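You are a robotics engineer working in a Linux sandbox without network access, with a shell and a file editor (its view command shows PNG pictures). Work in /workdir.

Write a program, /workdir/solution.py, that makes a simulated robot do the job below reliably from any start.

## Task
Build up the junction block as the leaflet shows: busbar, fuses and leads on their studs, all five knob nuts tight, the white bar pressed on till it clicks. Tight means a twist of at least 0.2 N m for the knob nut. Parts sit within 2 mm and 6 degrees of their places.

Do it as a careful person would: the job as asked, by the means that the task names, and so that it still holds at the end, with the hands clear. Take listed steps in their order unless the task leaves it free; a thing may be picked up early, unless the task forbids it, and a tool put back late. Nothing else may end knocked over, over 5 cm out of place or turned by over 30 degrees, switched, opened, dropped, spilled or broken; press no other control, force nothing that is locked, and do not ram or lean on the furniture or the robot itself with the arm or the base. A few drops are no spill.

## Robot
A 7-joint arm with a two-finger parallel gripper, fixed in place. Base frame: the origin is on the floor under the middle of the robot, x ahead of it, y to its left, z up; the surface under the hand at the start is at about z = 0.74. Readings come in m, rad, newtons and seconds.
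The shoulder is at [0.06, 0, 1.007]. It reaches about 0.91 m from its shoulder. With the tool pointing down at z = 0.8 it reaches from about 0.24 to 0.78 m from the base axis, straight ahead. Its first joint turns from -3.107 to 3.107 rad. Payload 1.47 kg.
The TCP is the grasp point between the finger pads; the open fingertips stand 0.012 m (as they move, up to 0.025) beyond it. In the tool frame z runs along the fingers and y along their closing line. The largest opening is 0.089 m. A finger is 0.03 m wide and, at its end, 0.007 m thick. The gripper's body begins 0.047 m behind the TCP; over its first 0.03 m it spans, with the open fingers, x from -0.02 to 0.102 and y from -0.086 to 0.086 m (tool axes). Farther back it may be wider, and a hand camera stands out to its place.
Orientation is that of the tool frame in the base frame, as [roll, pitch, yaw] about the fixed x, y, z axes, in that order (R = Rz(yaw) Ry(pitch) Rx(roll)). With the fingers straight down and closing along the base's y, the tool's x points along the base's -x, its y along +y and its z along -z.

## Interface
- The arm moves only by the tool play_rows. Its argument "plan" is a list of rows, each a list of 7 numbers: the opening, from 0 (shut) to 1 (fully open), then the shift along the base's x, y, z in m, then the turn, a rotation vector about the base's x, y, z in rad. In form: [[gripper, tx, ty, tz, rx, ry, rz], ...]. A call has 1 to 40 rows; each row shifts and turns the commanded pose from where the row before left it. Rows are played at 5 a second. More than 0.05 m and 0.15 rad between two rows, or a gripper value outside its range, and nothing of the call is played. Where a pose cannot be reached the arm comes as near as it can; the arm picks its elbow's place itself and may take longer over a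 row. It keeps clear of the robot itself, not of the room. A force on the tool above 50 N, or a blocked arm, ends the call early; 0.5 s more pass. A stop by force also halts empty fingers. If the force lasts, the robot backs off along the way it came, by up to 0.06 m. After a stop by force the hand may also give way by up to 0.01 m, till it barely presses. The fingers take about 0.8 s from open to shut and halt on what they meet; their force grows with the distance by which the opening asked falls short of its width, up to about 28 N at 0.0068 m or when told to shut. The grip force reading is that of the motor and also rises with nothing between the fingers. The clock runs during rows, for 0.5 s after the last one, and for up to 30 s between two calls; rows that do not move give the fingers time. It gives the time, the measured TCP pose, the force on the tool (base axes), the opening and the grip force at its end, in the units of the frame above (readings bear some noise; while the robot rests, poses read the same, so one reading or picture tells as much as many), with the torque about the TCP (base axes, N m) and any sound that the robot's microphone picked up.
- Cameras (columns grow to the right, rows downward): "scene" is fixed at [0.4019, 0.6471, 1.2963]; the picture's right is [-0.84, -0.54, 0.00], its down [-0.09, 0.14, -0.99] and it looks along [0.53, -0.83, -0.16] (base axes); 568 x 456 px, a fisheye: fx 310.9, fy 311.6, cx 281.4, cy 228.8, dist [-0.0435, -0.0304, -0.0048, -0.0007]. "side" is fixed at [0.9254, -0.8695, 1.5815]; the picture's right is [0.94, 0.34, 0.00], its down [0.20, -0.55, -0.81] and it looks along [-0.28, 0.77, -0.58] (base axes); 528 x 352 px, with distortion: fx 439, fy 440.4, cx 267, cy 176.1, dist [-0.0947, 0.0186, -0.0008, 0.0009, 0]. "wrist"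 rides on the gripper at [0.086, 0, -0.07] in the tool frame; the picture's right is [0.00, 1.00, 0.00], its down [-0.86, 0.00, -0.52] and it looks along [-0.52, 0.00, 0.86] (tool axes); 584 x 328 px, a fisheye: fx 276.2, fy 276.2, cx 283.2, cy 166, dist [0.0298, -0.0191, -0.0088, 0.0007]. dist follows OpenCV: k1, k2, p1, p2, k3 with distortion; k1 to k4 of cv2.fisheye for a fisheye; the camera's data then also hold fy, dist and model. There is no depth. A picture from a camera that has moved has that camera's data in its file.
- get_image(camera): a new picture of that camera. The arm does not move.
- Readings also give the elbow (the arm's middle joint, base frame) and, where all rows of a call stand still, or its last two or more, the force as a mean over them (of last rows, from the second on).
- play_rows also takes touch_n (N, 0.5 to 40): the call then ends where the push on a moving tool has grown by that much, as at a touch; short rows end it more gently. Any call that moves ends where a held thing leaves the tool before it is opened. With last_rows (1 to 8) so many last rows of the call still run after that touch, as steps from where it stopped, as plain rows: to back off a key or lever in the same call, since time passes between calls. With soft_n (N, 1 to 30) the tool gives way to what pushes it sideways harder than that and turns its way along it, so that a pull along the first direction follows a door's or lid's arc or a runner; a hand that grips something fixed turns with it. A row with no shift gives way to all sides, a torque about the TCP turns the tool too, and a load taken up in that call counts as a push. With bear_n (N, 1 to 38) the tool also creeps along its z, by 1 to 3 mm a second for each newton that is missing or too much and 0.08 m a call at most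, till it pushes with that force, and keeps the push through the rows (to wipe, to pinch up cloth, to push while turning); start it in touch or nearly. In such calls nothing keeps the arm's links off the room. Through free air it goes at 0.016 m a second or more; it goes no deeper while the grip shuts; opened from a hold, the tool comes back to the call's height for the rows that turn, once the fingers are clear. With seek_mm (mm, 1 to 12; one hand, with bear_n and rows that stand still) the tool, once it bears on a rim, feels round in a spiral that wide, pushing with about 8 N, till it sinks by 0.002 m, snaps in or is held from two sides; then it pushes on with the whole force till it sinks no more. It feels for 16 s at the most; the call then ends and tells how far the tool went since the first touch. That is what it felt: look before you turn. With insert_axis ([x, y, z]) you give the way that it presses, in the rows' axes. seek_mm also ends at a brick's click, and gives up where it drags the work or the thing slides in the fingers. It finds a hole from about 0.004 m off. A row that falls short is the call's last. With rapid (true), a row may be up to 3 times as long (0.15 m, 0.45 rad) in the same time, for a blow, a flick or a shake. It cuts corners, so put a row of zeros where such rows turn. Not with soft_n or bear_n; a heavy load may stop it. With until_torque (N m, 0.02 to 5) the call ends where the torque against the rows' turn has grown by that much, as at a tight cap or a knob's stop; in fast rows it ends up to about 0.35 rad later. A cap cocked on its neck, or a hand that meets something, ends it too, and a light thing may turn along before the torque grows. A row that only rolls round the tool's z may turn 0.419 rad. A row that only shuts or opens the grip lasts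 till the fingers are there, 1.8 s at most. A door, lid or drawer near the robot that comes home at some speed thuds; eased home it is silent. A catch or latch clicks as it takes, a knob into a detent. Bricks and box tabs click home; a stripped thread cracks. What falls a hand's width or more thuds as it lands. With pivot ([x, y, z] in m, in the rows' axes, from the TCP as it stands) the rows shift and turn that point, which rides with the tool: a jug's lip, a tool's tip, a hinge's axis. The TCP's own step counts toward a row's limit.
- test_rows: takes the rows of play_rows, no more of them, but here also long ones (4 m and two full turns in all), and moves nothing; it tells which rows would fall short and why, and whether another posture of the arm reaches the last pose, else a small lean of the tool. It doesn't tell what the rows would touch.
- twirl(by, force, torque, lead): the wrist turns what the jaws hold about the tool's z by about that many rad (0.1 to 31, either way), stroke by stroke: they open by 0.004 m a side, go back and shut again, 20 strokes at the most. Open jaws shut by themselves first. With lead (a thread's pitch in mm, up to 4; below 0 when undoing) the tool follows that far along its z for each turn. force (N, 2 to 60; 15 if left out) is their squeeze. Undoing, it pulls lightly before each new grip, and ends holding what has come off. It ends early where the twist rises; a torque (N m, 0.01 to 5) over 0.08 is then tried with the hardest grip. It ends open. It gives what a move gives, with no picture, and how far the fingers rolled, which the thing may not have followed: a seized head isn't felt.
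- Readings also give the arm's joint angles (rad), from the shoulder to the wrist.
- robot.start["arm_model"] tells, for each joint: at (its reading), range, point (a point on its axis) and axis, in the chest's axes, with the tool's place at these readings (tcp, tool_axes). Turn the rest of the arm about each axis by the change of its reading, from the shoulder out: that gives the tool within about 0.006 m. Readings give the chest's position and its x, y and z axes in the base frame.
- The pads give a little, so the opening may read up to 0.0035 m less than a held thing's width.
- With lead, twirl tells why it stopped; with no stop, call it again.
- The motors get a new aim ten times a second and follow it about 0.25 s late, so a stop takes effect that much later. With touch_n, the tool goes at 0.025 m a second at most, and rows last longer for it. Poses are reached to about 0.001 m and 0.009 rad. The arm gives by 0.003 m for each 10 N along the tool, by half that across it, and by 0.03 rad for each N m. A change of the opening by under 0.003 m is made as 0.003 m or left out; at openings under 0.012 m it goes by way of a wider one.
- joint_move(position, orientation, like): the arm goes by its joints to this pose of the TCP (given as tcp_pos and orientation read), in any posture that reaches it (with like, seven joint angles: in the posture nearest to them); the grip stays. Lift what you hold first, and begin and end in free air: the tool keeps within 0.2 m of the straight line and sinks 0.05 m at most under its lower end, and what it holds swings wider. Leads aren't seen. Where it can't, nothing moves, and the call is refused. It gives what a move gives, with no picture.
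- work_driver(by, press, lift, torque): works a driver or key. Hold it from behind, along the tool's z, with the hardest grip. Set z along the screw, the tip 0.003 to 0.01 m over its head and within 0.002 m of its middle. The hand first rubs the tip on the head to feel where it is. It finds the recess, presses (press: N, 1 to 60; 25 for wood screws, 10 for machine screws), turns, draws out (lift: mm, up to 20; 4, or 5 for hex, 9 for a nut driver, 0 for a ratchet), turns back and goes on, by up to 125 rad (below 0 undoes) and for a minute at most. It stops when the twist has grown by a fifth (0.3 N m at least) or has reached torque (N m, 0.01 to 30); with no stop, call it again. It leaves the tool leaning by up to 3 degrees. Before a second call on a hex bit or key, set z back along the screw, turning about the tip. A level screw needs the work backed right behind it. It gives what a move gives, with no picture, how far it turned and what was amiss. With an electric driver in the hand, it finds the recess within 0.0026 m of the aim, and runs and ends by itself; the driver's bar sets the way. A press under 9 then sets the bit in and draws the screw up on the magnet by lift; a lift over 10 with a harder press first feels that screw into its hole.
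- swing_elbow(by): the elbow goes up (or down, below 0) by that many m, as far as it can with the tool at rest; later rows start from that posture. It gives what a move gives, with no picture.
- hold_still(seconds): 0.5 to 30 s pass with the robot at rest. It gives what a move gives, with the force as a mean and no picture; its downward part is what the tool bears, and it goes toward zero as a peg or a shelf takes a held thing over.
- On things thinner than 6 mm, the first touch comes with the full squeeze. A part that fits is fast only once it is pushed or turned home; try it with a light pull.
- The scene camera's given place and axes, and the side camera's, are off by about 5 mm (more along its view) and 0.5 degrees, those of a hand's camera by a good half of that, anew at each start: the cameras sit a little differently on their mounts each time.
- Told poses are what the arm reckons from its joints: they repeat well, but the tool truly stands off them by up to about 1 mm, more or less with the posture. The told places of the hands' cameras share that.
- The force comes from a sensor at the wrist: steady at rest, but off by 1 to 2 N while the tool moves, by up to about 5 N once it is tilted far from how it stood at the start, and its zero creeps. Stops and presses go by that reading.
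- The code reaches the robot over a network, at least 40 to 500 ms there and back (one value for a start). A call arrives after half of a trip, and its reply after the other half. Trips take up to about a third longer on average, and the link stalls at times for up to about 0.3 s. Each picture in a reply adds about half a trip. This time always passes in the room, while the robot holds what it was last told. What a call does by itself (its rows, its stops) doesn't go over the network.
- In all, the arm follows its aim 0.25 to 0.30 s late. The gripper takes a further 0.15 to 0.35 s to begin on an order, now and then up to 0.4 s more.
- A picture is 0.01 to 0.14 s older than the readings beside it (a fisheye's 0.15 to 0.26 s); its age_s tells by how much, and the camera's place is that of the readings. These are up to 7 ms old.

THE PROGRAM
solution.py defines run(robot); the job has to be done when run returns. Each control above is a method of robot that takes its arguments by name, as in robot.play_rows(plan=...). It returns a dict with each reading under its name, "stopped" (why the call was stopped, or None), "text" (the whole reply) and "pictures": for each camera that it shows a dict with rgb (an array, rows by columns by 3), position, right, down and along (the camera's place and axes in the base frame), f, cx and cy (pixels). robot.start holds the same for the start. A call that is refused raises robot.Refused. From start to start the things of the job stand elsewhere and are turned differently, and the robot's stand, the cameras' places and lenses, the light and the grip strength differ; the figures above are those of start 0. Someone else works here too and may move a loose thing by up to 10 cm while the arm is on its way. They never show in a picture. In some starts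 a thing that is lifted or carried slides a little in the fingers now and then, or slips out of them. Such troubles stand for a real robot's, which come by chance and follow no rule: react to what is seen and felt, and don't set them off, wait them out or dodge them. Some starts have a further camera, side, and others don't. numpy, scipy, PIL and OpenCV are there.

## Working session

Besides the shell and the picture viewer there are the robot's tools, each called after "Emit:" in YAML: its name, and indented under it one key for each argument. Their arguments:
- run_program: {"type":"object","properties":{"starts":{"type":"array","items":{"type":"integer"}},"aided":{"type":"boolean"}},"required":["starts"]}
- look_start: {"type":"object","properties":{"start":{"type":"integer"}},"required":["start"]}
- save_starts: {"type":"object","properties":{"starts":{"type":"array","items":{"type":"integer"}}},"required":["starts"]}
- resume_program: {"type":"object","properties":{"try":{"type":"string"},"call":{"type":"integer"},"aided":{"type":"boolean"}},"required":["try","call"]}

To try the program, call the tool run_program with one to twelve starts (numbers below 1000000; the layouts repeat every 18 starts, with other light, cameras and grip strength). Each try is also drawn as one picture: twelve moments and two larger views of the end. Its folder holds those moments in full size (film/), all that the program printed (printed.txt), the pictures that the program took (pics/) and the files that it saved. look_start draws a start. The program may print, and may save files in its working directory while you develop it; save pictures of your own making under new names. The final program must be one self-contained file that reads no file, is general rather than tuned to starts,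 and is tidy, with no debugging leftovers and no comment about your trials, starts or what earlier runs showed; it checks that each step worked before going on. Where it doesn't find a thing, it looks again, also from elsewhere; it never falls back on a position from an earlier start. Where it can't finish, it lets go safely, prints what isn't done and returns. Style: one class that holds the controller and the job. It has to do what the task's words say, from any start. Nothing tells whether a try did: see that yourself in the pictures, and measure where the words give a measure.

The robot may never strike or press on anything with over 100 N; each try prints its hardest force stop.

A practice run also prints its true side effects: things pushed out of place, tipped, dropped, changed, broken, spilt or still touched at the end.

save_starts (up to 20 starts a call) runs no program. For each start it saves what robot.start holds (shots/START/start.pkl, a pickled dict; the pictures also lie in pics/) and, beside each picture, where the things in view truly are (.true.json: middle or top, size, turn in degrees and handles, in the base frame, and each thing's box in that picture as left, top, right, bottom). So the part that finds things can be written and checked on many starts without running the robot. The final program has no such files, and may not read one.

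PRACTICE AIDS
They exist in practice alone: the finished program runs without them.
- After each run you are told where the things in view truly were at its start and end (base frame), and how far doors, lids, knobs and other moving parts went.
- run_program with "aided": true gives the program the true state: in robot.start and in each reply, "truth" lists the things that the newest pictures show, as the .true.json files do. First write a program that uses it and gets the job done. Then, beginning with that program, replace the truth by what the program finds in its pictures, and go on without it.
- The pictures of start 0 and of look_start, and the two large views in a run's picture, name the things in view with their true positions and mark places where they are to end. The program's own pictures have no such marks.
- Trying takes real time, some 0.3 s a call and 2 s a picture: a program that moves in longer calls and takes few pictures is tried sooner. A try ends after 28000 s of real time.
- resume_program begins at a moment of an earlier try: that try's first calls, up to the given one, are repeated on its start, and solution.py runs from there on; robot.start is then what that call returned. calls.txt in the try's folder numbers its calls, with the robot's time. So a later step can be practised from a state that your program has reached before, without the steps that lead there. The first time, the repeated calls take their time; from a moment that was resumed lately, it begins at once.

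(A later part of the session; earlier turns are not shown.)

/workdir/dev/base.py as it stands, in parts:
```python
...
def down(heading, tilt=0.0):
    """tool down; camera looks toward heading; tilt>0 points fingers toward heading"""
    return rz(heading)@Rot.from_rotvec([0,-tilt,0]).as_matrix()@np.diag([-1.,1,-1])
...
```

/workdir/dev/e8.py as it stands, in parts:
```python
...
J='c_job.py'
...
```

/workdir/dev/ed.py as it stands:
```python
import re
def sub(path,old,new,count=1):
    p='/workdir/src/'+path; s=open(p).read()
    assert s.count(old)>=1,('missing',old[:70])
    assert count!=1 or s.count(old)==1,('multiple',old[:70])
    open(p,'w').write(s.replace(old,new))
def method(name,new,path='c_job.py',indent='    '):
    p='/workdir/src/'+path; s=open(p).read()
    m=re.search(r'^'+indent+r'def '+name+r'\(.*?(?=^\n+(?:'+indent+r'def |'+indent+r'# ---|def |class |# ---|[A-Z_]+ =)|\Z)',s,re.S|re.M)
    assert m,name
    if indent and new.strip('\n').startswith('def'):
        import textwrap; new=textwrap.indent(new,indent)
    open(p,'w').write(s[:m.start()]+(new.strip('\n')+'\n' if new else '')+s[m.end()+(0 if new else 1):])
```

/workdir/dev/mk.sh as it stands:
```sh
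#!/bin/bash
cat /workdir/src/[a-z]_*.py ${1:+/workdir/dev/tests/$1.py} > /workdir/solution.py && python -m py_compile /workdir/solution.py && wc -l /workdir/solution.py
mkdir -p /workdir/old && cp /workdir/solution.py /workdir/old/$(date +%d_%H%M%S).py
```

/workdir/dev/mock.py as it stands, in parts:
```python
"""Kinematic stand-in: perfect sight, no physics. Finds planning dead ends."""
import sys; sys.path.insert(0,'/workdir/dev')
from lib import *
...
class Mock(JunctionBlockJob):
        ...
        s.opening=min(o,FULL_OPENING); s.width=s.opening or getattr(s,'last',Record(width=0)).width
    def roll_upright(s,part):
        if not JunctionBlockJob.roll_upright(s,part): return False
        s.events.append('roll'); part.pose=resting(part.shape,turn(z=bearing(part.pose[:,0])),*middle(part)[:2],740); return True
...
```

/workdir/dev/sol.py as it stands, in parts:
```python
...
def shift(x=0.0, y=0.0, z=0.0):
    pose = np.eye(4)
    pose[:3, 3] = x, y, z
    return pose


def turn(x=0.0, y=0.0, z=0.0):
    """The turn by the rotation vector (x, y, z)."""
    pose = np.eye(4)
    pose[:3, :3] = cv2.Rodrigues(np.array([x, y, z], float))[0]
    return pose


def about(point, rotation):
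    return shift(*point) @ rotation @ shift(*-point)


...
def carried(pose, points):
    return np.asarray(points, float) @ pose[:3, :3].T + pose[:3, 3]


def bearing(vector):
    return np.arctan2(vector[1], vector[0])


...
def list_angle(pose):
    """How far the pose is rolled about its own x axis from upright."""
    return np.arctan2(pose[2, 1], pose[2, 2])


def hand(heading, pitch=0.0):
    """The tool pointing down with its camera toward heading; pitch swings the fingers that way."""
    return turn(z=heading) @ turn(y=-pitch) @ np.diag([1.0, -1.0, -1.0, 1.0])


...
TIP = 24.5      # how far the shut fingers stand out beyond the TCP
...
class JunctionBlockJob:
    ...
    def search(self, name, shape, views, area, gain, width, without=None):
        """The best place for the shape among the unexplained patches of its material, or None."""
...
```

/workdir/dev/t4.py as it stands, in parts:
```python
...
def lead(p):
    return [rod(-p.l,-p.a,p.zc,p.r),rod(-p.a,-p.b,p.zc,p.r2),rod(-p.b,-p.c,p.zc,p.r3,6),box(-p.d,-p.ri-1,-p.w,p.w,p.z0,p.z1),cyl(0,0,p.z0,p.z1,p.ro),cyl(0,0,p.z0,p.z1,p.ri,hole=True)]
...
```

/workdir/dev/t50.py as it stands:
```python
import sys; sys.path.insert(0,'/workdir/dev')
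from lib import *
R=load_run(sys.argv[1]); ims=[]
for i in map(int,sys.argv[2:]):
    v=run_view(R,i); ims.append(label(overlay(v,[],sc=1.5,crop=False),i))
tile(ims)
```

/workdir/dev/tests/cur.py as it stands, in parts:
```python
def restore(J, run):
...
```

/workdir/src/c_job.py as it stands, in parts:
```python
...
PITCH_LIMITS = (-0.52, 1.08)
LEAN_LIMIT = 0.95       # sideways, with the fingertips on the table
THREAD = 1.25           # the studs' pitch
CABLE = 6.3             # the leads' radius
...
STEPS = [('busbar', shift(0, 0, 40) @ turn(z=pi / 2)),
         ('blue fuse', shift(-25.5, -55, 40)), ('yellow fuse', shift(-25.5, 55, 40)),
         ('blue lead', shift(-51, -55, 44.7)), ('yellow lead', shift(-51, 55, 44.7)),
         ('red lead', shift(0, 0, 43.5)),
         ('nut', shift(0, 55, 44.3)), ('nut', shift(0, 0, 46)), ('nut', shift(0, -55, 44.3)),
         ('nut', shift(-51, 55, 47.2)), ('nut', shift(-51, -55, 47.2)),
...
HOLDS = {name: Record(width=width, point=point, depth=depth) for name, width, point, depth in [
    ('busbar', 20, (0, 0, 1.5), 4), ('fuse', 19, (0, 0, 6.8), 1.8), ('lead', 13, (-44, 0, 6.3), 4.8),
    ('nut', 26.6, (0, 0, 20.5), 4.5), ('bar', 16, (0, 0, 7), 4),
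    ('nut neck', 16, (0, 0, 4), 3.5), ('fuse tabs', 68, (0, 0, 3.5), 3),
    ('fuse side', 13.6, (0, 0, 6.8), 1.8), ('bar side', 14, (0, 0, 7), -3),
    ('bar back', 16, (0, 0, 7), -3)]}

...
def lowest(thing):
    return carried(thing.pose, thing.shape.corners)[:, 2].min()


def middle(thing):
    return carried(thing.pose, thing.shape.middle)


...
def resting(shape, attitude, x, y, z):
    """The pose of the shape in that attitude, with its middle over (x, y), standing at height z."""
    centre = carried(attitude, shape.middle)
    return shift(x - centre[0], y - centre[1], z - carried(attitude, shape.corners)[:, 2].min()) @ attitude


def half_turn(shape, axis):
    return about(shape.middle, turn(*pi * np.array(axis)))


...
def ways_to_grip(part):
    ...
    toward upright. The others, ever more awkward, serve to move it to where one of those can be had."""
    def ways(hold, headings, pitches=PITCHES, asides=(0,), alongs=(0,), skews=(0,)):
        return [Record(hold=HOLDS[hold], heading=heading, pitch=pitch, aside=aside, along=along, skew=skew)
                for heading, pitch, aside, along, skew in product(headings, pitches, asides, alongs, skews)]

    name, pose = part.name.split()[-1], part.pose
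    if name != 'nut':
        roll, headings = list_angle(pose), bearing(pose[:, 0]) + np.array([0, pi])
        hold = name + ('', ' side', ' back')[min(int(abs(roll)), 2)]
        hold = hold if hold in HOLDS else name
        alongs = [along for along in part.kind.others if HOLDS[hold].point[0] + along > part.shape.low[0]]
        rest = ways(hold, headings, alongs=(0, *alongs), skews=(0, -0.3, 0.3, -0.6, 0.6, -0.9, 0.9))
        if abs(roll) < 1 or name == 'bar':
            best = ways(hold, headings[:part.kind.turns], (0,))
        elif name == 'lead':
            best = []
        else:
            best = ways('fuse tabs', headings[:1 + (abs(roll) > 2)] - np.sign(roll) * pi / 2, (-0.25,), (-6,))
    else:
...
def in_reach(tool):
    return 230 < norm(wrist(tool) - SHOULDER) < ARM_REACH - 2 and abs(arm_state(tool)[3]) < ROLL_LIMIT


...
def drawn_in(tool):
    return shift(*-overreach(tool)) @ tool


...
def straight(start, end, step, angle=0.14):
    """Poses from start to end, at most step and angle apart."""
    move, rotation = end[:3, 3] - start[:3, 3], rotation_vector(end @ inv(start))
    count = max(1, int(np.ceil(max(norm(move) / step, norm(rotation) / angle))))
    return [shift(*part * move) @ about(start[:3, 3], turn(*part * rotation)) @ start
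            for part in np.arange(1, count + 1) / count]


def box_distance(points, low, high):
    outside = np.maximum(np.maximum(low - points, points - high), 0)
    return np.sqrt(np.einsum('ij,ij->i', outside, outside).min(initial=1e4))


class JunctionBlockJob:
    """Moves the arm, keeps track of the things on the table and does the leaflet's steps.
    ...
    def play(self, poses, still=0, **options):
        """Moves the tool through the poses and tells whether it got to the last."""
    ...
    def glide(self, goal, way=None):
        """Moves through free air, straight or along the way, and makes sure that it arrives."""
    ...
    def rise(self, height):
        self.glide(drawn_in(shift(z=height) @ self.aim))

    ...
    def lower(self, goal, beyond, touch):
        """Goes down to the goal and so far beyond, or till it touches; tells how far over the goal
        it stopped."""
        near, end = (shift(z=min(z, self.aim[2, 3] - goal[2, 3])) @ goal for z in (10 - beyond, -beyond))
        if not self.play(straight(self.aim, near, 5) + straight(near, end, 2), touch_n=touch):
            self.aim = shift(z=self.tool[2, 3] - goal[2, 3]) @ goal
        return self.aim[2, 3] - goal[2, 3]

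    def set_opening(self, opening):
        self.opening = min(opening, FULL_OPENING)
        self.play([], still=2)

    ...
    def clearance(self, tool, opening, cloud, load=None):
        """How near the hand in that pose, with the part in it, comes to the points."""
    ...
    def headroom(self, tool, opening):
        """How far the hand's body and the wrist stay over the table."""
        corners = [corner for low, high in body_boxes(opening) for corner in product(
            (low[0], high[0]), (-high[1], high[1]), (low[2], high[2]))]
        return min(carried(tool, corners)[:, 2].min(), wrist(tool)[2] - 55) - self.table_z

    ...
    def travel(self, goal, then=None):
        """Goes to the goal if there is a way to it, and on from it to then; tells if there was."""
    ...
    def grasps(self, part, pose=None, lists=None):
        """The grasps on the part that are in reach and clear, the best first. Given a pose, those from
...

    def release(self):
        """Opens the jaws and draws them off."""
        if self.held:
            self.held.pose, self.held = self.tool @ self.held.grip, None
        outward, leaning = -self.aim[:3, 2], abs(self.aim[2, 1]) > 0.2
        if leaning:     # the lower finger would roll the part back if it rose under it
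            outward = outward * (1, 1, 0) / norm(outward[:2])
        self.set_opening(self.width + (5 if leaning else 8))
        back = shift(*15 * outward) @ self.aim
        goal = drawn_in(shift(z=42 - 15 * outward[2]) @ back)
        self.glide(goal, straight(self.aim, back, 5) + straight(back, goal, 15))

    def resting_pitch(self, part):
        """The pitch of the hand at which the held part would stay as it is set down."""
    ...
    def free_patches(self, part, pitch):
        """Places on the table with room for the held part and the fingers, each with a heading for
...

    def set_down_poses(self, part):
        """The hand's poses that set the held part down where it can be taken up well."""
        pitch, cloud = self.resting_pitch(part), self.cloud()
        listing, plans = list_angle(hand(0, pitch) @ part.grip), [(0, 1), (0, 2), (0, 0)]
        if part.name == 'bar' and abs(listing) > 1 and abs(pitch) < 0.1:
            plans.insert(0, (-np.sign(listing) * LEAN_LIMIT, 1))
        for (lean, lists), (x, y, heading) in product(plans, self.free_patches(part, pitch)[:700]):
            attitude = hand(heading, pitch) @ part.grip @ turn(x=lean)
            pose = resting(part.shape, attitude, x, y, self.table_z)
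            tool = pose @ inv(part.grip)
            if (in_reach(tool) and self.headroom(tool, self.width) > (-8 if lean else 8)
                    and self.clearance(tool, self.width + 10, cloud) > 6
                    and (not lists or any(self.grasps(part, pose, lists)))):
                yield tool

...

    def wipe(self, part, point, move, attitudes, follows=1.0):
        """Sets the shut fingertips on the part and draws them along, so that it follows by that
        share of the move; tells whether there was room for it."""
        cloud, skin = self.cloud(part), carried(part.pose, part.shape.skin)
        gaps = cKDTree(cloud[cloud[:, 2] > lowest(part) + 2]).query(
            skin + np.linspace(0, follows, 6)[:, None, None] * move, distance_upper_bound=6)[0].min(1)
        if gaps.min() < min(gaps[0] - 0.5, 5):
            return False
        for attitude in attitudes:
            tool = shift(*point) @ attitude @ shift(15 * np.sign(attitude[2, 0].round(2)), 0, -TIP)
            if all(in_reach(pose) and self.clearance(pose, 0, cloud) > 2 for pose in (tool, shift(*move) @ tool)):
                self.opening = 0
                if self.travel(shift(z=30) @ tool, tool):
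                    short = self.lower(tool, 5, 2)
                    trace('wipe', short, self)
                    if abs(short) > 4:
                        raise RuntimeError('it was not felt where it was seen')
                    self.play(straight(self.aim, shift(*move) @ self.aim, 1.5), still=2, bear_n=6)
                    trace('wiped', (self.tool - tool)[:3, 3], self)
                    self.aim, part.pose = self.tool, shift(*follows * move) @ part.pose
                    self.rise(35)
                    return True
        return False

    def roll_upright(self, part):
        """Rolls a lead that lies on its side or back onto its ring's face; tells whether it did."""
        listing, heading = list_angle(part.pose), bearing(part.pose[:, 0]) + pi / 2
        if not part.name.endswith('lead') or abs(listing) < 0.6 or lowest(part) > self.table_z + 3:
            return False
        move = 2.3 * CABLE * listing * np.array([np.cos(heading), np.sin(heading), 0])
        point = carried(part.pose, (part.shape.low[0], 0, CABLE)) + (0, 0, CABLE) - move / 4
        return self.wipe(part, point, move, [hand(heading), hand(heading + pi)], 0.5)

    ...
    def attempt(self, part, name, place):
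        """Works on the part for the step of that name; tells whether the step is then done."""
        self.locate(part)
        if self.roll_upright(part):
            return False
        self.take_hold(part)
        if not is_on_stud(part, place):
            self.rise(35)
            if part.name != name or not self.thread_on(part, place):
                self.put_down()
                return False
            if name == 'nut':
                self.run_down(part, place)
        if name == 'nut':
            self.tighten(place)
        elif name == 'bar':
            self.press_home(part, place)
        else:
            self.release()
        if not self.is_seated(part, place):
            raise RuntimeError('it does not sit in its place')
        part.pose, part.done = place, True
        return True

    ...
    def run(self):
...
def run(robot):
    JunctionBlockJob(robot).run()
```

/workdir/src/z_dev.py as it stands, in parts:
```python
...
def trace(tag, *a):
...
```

```bash
cd /workdir; cat > /tmp/e14.py <<'E'
import sys; sys.path.insert(0,'/workdir/dev')
from ed import *
sub('c_job.py','LEAN_LIMIT = 0.95       # sideways, with the fingertips on the table\n','')
sub('c_job.py',"""('bar side', 14, (0, 0, 7), -3),
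    ('bar back', 16, (0, 0, 7), -3)]}""","""('bar side', 14, (0, 0, 7), 4)]}""")
sub('c_job.py',"""        hold = name + ('', ' side', ' back')[min(int(abs(roll)), 2)]
        hold = hold if hold in HOLDS else name
""","""        hold = name + ' side' if 1 < abs(roll) < 2 and name + ' side' in HOLDS else name
""")
method('release','''
def release(self):
    """Opens the jaws and draws them off."""
    if self.held:
        self.held.pose, self.held = self.tool @ self.held.grip, None
    self.set_opening(self.width + 8)
    back = self.aim @ shift(z=-15)
    goal = drawn_in(shift(z=42 + self.aim[2, 3] - back[2, 3]) @ back)
    self.glide(goal, straight(self.aim, back, 5) + straight(back, goal, 15))
''')
method('set_down_poses','''
def set_down_poses(self, part):
    """The hand's poses that set the held part down where it can be taken up well."""
    pitch, cloud = self.resting_pitch(part), self.cloud()
    for lists, (x, y, heading) in product((1, 2, 0), self.free_patches(part, pitch)[:700]):
        pose = resting(part.shape, hand(heading, pitch) @ part.grip, x, y, self.table_z)
        tool = pose @ inv(part.grip)
        if (in_reach(tool) and self.headroom(tool, self.width) > 8
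                and self.clearance(tool, self.width + 10, cloud) > 6
                and (not lists or any(self.grasps(part, pose, lists)))):
            yield tool
''')
sub('c_job.py',"""                    short = self.lower(tool, 5, 2)
                    trace('wipe', short, self)
                    if abs(short) > 4:
                        raise RuntimeError('it was not felt where it was seen')
""","""                    self.touch(tool)
""")
sub('c_job.py','''    def wipe(self, part,''','''    def touch(self, tool):
        """Lowers the fingertips onto a part that they should meet in that pose."""
        short = self.lower(tool, 5, 2.5)
        trace('wipe', short, self)
        if abs(short) > 4:
            raise RuntimeError('it was not felt where it was seen')

    def wipe(self, part,''')
method('roll_upright','''
def roll_over(self, lead, listing):
    """Rolls a lead onto its ring's face; tells whether there was room for it."""
    heading = bearing(lead.pose[:, 0]) + pi / 2
    move = 2.3 * CABLE * listing * np.array([np.cos(heading), np.sin(heading), 0])
    point = carried(lead.pose, (lead.shape.low[0], 0, CABLE)) + (0, 0, CABLE) - move / 4
    return self.wipe(lead, point, move, [hand(heading), hand(heading + pi)], 0.5)

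def tip_over(self, bar, listing):
    """Tips the bar a quarter turn toward upright: one pad is set on the edge of its top, drawn
    outward and pushed down. Tells whether there was room for it."""
    frame = shift(*middle(bar)[:2], lowest(bar)) @ turn(z=bearing(bar.pose[:, 0]) + pi * (listing < 0))
    _, half, height = carried(inv(frame) @ bar.pose, bar.shape.corners).max(0)
    steps = [shift(*frame[:3, :3] @ (0, y, z)) for y, z in ((0, -1), (8.5, -2.5), (10.5, -11))]
    self.opening, cloud = 40, self.cloud(bar)
    if box_distance(carried(inv(bar.pose), cloud), bar.shape.low, bar.shape.high) < 7:
        return False
    for heading in (0, pi):
        tool = frame @ shift(0, half - 4.5 - self.opening / 2, height + TIP) @ hand(heading)
        if all(in_reach(step @ tool) and self.clearance(step @ tool, self.opening, cloud) > 2
               for step in steps) and self.travel(shift(z=30) @ tool, tool):
            self.touch(tool)
            stops = [step @ self.aim for step in steps]
            self.play([stops[0], *straight(*stops[:2], 1.5), *straight(*stops[1:], 1.5)], still=1,
                      touch_n=20)
            # Half of the turn is taken as done; the next look tells on which face it lies.
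            bar.pose = about(middle(bar), turn(*-pi / 4 * frame[:3, 0])) @ bar.pose
            self.rise(40)
            return True
    return False

def turn_over(self, part):
    """Turns a lead or the bar that lies on its side or back; tells whether it did."""
    means = {'lead': self.roll_over, 'bar': self.tip_over}.get(part.name.split()[-1])
    listing = list_angle(part.pose)
    return means and abs(listing) > 0.6 and lowest(part) < self.table_z + 3 and means(part, listing)
''')
sub('c_job.py','if self.roll_upright(part):','if self.turn_over(part):')
E
python /tmp/e14.py
python - <<'E'
s=open('/workdir/dev/mock.py').read()
s=s.replace("def roll_upright(s,part):\n        if not JunctionBlockJob.roll_upright(s,part): return False","def turn_over(s,part):\n        if not JunctionBlockJob.turn_over(s,part): return False")
open('/workdir/dev/mock.py','w').write(s)
E
cat dev/tests/common.txt > dev/tests/cur.py; cat >> dev/tests/cur.py <<'E'


def script(J):
    restore(J, '036_start104')
    bar = next(t for t in J.things if t.name == 'bar')
    bar.pose, bar.setbacks = J.block.pose @ STEPS[-1][1] @ half_turn(bar.shape, (1, 0, 0)), 1
    J.to_do = STEPS[-1:]
    J.take_stock = lambda: None
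    J.run()
E
dev/mk.sh cur; cat dev/tests/inject.py
```

```text
1699 /workdir/solution.py


class Dropper:
    """Practice only: lets carried parts fall at random."""
    def __init__(s, robot, J, chance):
        s.robot, s.J, s.chance, s.Refused = robot, J, chance, robot.Refused
        s.rng = np.random.default_rng(zlib.crc32(robot.start['pictures']['wrist']['rgb'].tobytes()))
        s.part = None; s.left = None

    def __getattr__(s, name):
        return getattr(s.robot, name)

    def play_rows(s, plan, **k):
        J = s.J
        if J.held is not s.part:
            s.part = J.held
            s.left = s.rng.uniform(20, 280) if J.held and s.rng.random() < s.chance else None
        if s.left is not None and not k and plan[0][0] == 0:
            way = np.cumsum([1000 * norm(row[1:4]) for row in plan])
            if way[-1] > s.left:
                n = int(np.argmax(way > s.left)); s.left = None
                rows = [list(r) for r in plan[:n + 2]]
                for r in rows[max(n - 1, 0):]: r[0] = (J.width + 12) / FULL_OPENING
                rows += [[rows[-1][0]] + [0.0] * 6] * 3
                s.robot.play_rows(plan=rows[:40])
                r = dict(s.robot.play_rows(plan=[[0.0] * 7] * 3))
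                r['stopped'] = 'the held thing left the tool (practice)'
                say(f'#{len(LOG)} t={r["t"]:.0f} DROP', J.held.name, 'over', carried(inv(J.block.pose), 1000 * np.array(r['tcp_pos'])).round(), r['grip_width'])
                return r
            s.left -= way[-1]
        return s.robot.play_rows(plan=plan, **k)


def script(J):
    J.robot = Dropper(J.robot, J, 0.3)
    J.run()
```

Emit:
resume_program:
  try: "036_start104"
  call: 590
  aided: true

```text
start 104: the program ran to its end; ended at 1438 s after 84 calls; force stops 0; side effects: none; picture: runs/046_start104/film.png
truly, at the start (base frame, m): copper busbar middle [0.511, -0.028, 0.759], turned -95.0 degrees; yellow strip fuse middle [0.601, 0.08, 0.747], turned -151.0 degrees; blue strip fuse middle [0.411, -0.201, 0.747], turned -149.0 degrees; red battery lead middle [0.456, 0.48, 0.746], turned -89.0 degrees; yellow battery lead middle [0.393, 0.391, 0.746], turned -93.0 degrees; blue battery lead middle [0.601, 0.546, 0.746], turned -73.0 degrees; knob nut middle [0.703, 0.006, 0.754], turned 44.0 degrees; knob nut middle [0.643, 0.312, 0.754], turned 70.0 degrees; knob nut middle [0.626, 0.188, 0.754], turned 62.0 degrees; knob nut middle [0.361, -0.116, 0.754], turned -154.0 degrees; knob nut middle [0.497, 0.072, 0.762], turned 151.0 degrees; white clamp bar middle [0.369, 0.653, 0.747], turned 10.0 degrees
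truly, at the end (base frame, m): copper busbar middle [0.546, 0.25, 0.781], turned 90.0 degrees; yellow strip fuse middle [0.52, 0.305, 0.787], turned -89.0 degrees; blue strip fuse middle [0.52, 0.194, 0.787], turned -90.0 degrees; red battery lead middle [0.458, 0.25, 0.789], turned -90.0 degrees; yellow battery lead middle [0.432, 0.305, 0.791], turned -90.0 degrees; blue battery lead middle [0.432, 0.195, 0.791], turned -90.0 degrees; knob nut middle [0.495, 0.305, 0.801], turned -51.0 degrees; knob nut middle [0.545, 0.25, 0.8], turned 94.0 degrees; knob nut middle [0.545, 0.305, 0.798], turned 157.0 degrees; knob nut middle [0.495, 0.195, 0.801], turned -66.0 degrees; knob nut middle [0.545, 0.195, 0.798], turned -112.0 degrees; white clamp bar middle [0.41, 0.25, 0.806], turned 90.0 degrees; green strip fuse middle [0.35, -0.03, 0.747], turned -90.0 degrees; nut board middle [0.485, -0.025, 0.749], turned -95.0 degrees; leaflet middle [0.802, 0.263, 0.873], turned -90.0 degrees
The junction block is built up.
```

```bash
cd /workdir; cut -c1-220 runs/046_start104/trace.txt
```

```text
#9 t=1311 identify bar at [409.8 249.5 806. ] yaw 90 tilt 0.0 list 0 sup 0.66 right 0.99 news 0.89 [(0, 2.64), (1, 2.56), (89, 2.33)] TRUE [ 0.2  0.5 -0. ] tilt 180
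#12 t=1321 hover [ 0.02  0.34 -0.  ] sup 0.94 right 0.99 cost 0.3 state [  0.62 429.63 826.5   -2.19   0.     0.  ] q7 2.194
#15 t=1326 gripped short 0.0 F=[ 0.3 -0.1 -0.4] Tz=0.02 w=15.9 
#16 t=1326 reference [0.2 0.2 0.0 | [ 0.   0.1 -0.1]] 0.77  w=15.9 TRUE [-0.2 -0.5  0. ] tilt 180
#20 t=1336 down short 2.9 F=[-0.2  0.1 -0.2] Tz=0.01 w=15.9 [  0.92 560.   770.6   -1.     0.     0.  ]
#31 t=1350 identify bar at [398.4 445.  747. ] yaw 175 tilt 0.0 list 0 sup 0.62 right 0.97 news 0.94 [(0, 2.59), (90, 2.41)] TRUE [0.6 1.  0. ] tilt 180
#34 t=1360 wipe -0.6 F=[ 0.1  0.  -0.2] Tz=0.00 w=40.0
#45 t=1375 identify bar at [399.1 450.1 748. ] yaw 175 tilt 90.0 list 90 sup 0.61 right 0.96 news 0.94 [(90, 2.61), (0, 2.14)] TRUE [-0.1  0.9  0. ] tilt 90
#48 t=1387 wipe -0.4 F=[-0.3 -0.3  0.3] Tz=0.00 w=40.0
#59 t=1402 identify bar at [398.1 452.5 747. ] yaw 172 tilt 0.0 list -0 sup 0.70 right 0.97 news 0.95 [(0, 2.68), (89, 2.35)] TRUE [-0.1  0.5 -0. ] tilt 0
#62 t=1405 hover [ 0.07 -0.01  0.  ] sup 0.82 right 0.98 cost 0.2 state [  0.93 564.84 767.5    2.08   0.     0.  ] q7 -1.754
#65 t=1410 gripped short 0.0 F=[ 0.  -0.1 -0.3] Tz=0.01 w=15.9 
#66 t=1410 reference [-0.3 -0.4 -0.0 | [-0. -0. -0.]] 0.73  w=15.9 TRUE [ 0.1  0.1 -0. ] tilt 0
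#70 t=1416 inspect [0.0 0.2 -0.0 | [ 0.  0. -0.]] 0.68 [0.1 0.3 0.7 | [ 0.   1.2 -0.1]] 0.73 px 0.0 w=15.9 TRUE [-0.4  0.7 -0.1] tilt 0
#72 t=1420 thread short 2.1 block [0.62 0.24] sup 0.47 off [0.28 0.66 2.06] F=[-0.4 -0.1  0.8] Tz=0.03 w=15.9
#78 t=1431 !! play_rows  ['heard: snap'] [0.4098, 0.2499, 0.8375] 0.0
#79 t=1434 press 31  snap [-0.22 -0.03  0.29] F=[-0.7 -0.4  3.2] Tz=0.02 w=0.0  []
#82 t=1436 seated bar [-0.1 -0.6 0.0 | [ 0.  0. -0.]] sup 0.85 right 0.98
#82 PRINT The junction block is built up.
cpu 20.951073421999997 table 740.0 mount [-0.8 0.3 -2.4 | [0.3 0.5 0.1]] block [545.2 249.3 740.0 | [0. 0. 0.]]
```

```bash
cd /workdir; python dev/t50.py 033_start55 79 82 85 88; cat dev/tests/onblock.txt; grep -n "" runs/033_start55/trace.txt | sed -n 1,30p | cut -c1-200
```

```text
def script(J):
    S = pickle.load(open('/workdir/runs/032_start55/log.pkl', 'rb'))
    restore(J, '032_start55')
    starts = [(468, -445), (349, -268), (195, -270), (615, -331), (301, -190)]
    nuts = [t for t in J.things if t.name == 'nut']
    for t, (x, y) in zip(nuts, starts): t.pose, t.done = shift(x, y, J.table_z), False
    bar = next(t for t in J.things if t.name == 'bar')
    bar.pose, bar.done = resting(bar.shape, turn(z=np.radians(161)), 717, -195, J.table_z), False
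    J.to_do = STEPS[6:]
    for part, (x, y, z, pitch) in zip(nuts, [(-100, 27, 24, 0), (-35, -27, 34, 0), (-100, -27, 50, 0.9), (-25, 27, 60, 0.9)]):
        try:
            J.locate(part); J.pick(part)
            for heading in (0, pi, pi / 2, -pi / 2):
                tool = J.block.pose @ resting(part.shape, hand(heading, pitch) @ part.grip, x, y, z) @ inv(part.grip)
                if in_reach(tool) and J.clearance(tool, 34, J.cloud()) > 1 and J.travel(shift(z=55) @ tool, tool):
                    say('lower', J.lower(tool, 0, 3)); J.release(); break
            else:
                say('no way'); J.put_down()
        except RuntimeError as e:
            say('ERR', e); J.let_go()
    say('VIEWS', len(LOG))
    J.look_at(carried(J.block.pose, (-60, 0, 40)), 4, 210, J.block)
    say('WIDE', len(LOG))
    J.look_at(carried(J.block.pose, (-60, 0, 40)), 3, 320, J.block)
    say('END', len(LOG))
1:#6 t=332 identify nut at [ 467.2 -444.4  751.4] yaw -0 tilt 0.0 list 0 sup 0.48 right 0.92 news 0.86 [(0, 2.38), (70, 1.74), (90, 1.71)] TRUE [ 0.8 -0.6  2.6] tilt 0
2:#9 t=334 hover [0.02 0.71 0.  ] sup 0.52 right 0.91 cost 0.0 state [ -0.83 602.68 778.1    1.17   0.     0.  ] q7 -1.056
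3:#12 t=339 gripped short 0.0 F=[-0.1 -0.2  0.4] Tz=0.00 w=26.4 
4:#13 t=339 reference [0.0 -0.3 -0.0 | [0. 0. 0.]] 0.28  w=26.4 TRUE [-0.3  0.8 -2.7] tilt 0
5:no way
6:#17 t=348 down short -0.4 F=[-0.4 -0.1  0.7] Tz=0.00 w=26.4 [ -0.92 620.47 777.6    0.5   -0.     0.  ]
7:#25 t=358 identify nut at [ 348.2 -266.   751.4] yaw -0 tilt 0.0 list 0 sup 0.44 right 0.90 news 0.82 [(0, 2.3), (70, 1.72), (89, 1.71)] TRUE [ 0.8 -2.   2.6] tilt 0
8:#28 t=361 hover [ 0.04 -0.19  0.  ] sup 0.51 right 0.91 cost 0.0 state [ -0.75 392.25 778.1    1.5    0.     0.  ] q7 -1.494
9:#31 t=366 gripped short 0.0 F=[-0.4 -0.3  0.7] Tz=0.00 w=27.2 
10:#32 t=366 reference [-0.2 -0.1 -0.0 | [-0. -0. -0.]] 0.26  w=27.2 TRUE [ 0.   1.5 -2.7] tilt 0
11:lower 0.0
12:#44 t=386 identify nut at [ 194.2 -267.8  751.4] yaw 0 tilt 0.0 list 0 sup 0.42 right 0.93 news 0.87 [(0, 2.28), (90, 1.7), (70, 1.58)] TRUE [ 0.8 -2.2  2.6] tilt 0
13:#47 t=389 hover [0.9  0.42 0.  ] sup 0.44 right 0.91 cost 0.1 state [ -1.11 306.1  778.1   -0.37   0.     0.  ] q7 0.283
14:#50 t=394 gripped short 0.0 F=[-0.4 -0.2  0.7] Tz=-0.01 w=26.4 
15:#51 t=394 reference [-0.4 0.1 -0.0 | [ 0.  0. -0.]] 0.28  w=26.4 TRUE [ 2.6  0.  -2.6] tilt 0
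16:lower 0.0
17:#63 t=415 identify nut at [ 614.9 -329.8  751.4] yaw -0 tilt 0.0 list -0 sup 0.29 right 0.94 news 0.90 [(0, 2.19), (89, 1.69), (70, 1.61)] TRUE [ 0.1 -1.2  2.6] tilt 0
18:#66 t=417 hover [-0.05 -0.07  0.  ] sup 0.27 right 0.94 cost 0.1 state [ -0.54 645.48 778.1   -1.65   0.     0.  ] q7 1.178
19:#69 t=422 gripped short 0.0 F=[-0.6 -0.2  0.7] Tz=-0.01 w=27.2 
20:#70 t=422 reference [-1.4 0.0 -0.0 | [ 0. -0.  0.]] 0.19  w=27.2 TRUE [ 0.8 -0.5 -2.6] tilt 0
21:lower 0.0
22:VIEWS 76
23:WIDE 88
24:END 97
25:cpu 12.988343253 table 737.6 mount [-0.1 1.0 -2.1 | [-0.2  0.1  0.3]] block [560.8 -279.6 737.6 | [ -0.   0. -45.]]
```

View /workdir/v/a.png

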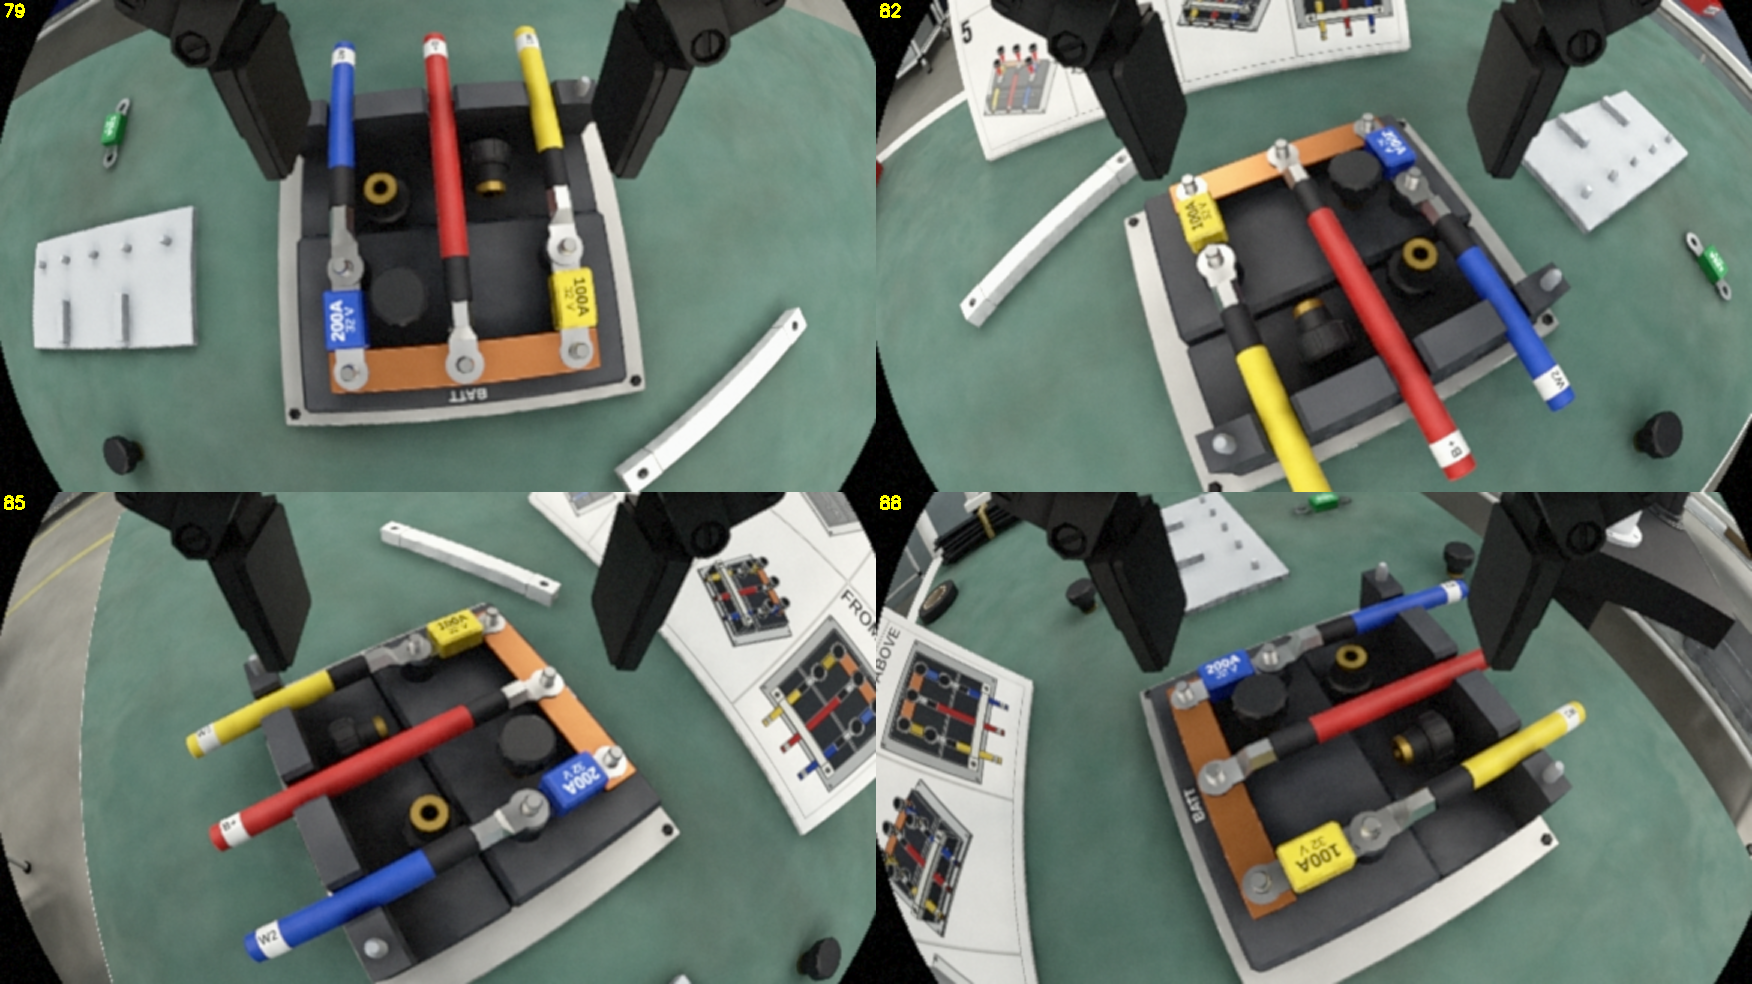

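```bash
cd /workdir; cat > dev/t54.py <<'E'
import sys; sys.path.insert(0,'/workdir/dev')
from lib import *
import re
n=0;k=0
for d in sorted(glob.glob('/workdir/runs/0[2-9]*')):
    try: L=open(d+'/trace.txt').read()
    except: continue
    if 'DROP' in L or 'TELL' in L or not re.search(r'identify busbar',L): continue
    m=re.search(r'block \[(\S+) (\S+) (\S+) \| \[\s*(\S+)\s+(\S+)\s+(\S+?)\s*\]',L.strip().split('\n')[-1])
    if not m: continue
    n+=1
    B=shift(*map(float,m.groups()[:3]))@turn(z=np.radians(float(m.group(6))))
    last=''
    for l in L.split('\n'):
        if ' identify ' in l: last=' '.join(l.split()[3:5]).replace(' at','')
        if '!!' in l and 'left the tool' in l:
            p=re.search(r'\[(-?[\d.]+), (-?[\d.]+), ([\d.]+)\]',l); q=carried(inv(B),np.array(list(map(float,p.groups())))*1e3); k+=1
            print(d[-12:],last,q.round(),'OVER' if -160<q[0]<40 and abs(q[1])<110 else '')
print(n,'runs',k,'slips')
E
python dev/t54.py
```

```text
/024_start40 nut [-185. -179.  106.] 
/032_start50 busbar [ -35. -277.   75.] 
/032_start52 yellow lead [ 38. 295.  62.] 
/032_start62 bar [ 97. 224.  28.] 
/032_start62 nut [-108. -282.  105.] 
/034_start79 nut [ -81. -450.   86.] 
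/034_start79 nut [ -84. -498.   80.] 
/034_start84 red lead [-29. 359.  61.] 
036_start101 yellow lead [-155.  290.   62.] 
036_start101 nut [-52.  52. 138.] OVER
036_start101 nut [-115.  173.  105.] 
036_start101 nut [-51.  54. 130.] OVER
036_start101 nut [-50.  58. 138.] OVER
036_start104 bar [-182.  402.   71.] 
036_start108 nut [-226. -378.   52.] 
036_start110 yellow fuse [ -43. -482.   64.] 
036_start110 yellow fuse [  31. -206.   94.] 
036_start110 nut [ 70. -59. 106.] 
041_start104 blue fuse [ -34. -272.   94.] 
041_start113 yellow lead [-224.  147.   67.] 
041_start115 nut [-126. -164.  105.] 
041_start115 nut [-23. -80. 105.] OVER
041_start118 red lead [-249.  188.   62.] 
041_start119 bar [-129.  459.   64.] 
041_start120 busbar [ -69. -260.   75.] 
51 runs 25 slips
```

```bash
cd /workdir; grep -E "^#(4[0-9][0-9]|5[0-2][0-9]) " runs/041_start115/trace.txt | cut -c1-230;  python dev/t50.py 041_start115 425 428 431 434 437 440
```

```text
#401 t=820 identify nut none [] 
#410 t=834 identify nut at [ 354.1 -331.9  753.9] yaw 0 tilt 0.0 list 0 sup 0.42 right 0.92 news 0.86 [(0, 2.32), (89, 1.73), (70, 1.63)] TRUE [-0.1  0.9  0.1] tilt 0
#413 t=838 hover [-0.11 -0.36  0.  ] sup 0.52 right 0.91 cost 0.0 state [ -0.85 443.48 780.6    1.18   0.     0.  ] q7 -1.386
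#416 t=844 gripped short 0.0 F=[ 0.3 -0.4 -0.1] Tz=-0.02 w=27.2 
#417 t=844 reference [-0.2 0.0 -0.0 | [ 0. -0. -0.]] 0.32  w=27.2 TRUE [ 1.  -0.3 -0.2] tilt 0
#420 t=850 !! play_rows stopped in row 12: the held thing left the tool; the commanded pose is now the measured one [] [0.5253, -0.3566, 0.8447] 0.0
#420 PRINT nut: a move ended early (stopped in row 12: the held thing left the tool; the commanded pose is now the measured one)
#431 t=891 identify nut at [ 509.  -348.   780.6] yaw -164 tilt 90.0 list 15 sup 0.15 right 0.76 news 0.32 [(89, 2.0), (70, 1.92), (80, 1.86)] TRUE [-17.   -5.  -18.6] tilt 0
#440 t=912 identify nut none [] 
#458 t=946 identify nut none [] 
#464 t=960 unwind [1.405, 0.719, -2.601, 2.672, 0.991, 0.307, -0.73] [-1.257, -0.134, 0.0, 1.892, 0.003, 1.382, 0.003] F=[ 0.3 -0.3 -0.2] Tz=-0.03 w=88.7
#493 t=1012 identify nut at [ 491.9 -354.5  761.8] yaw -0 tilt 0.0 list 0 sup 0.43 right 0.95 news 0.66 [(0, 2.34), (18, 2.16), (23, 2.12)] TRUE [0.1 1.5 0.2] tilt 0
#496 t=1032 hover [-0.76 -0.16 -0.  ] sup 0.38 right 0.99 cost 1.4 state [ -0.69 558.92 790.82  -1.54  -0.3   -0.01] q7 1.983
#499 t=1038 gripped short 0.0 F=[ 0.5 -0.4 -0.2] Tz=-0.06 w=26.5 
#500 t=1038 reference [-0.1 -0.1 -0.0 | [ 0. -0.  0.]] 0.17  w=26.5 TRUE [-1.   0.2 -0.5] tilt 0
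#504 t=1048 down short -0.2 F=[ 0.4 -0.1 -0.2] Tz=-0.03 w=26.5 [ -0.84 663.2  782.3   -0.75  -0.2   -0.22]
#515 t=1067 identify nut at [ 501.7 -491.6  753.8] yaw 0 tilt 0.0 list -0 sup 0.44 right 0.92 news 0.87 [(0, 2.3), (70, 1.71), (90, 1.68)] TRUE [0.3 0.6 0.2] tilt 0
#518 t=1070 hover [0.43 0.34 0.  ] sup 0.50 right 0.92 cost 0.0 state [ -0.84 660.89 780.6    0.46   0.     0.  ] q7 -0.192
#521 t=1076 gripped short 0.0 F=[ 0.6 -0.4 -0.1] Tz=-0.01 w=27.2 
#522 t=1076 reference [-0.0 -0.1 -0.0 | [ 0.  0. -0.]] 0.35  w=27.2 TRUE [-0.3 -1.3 -0.2] tilt 0
#526 t=1085 inspect [0.0 -0.1 -0.0 | [ 0. -0. -0.]] 0.20 [-0.0 0.3 -1.3 | [-0.  0.  0.]] 0.41 px 0.0 w=27.2 TRUE [-1.7  1.4 -0.2] tilt 0
#528 t=1088 thread short 10.7 block [-0.01  0.19] sup 0.47 off [ 0.25 -0.54 10.66] F=[ 1.  -0.2  0.1] Tz=-0.02 w=27.2
```

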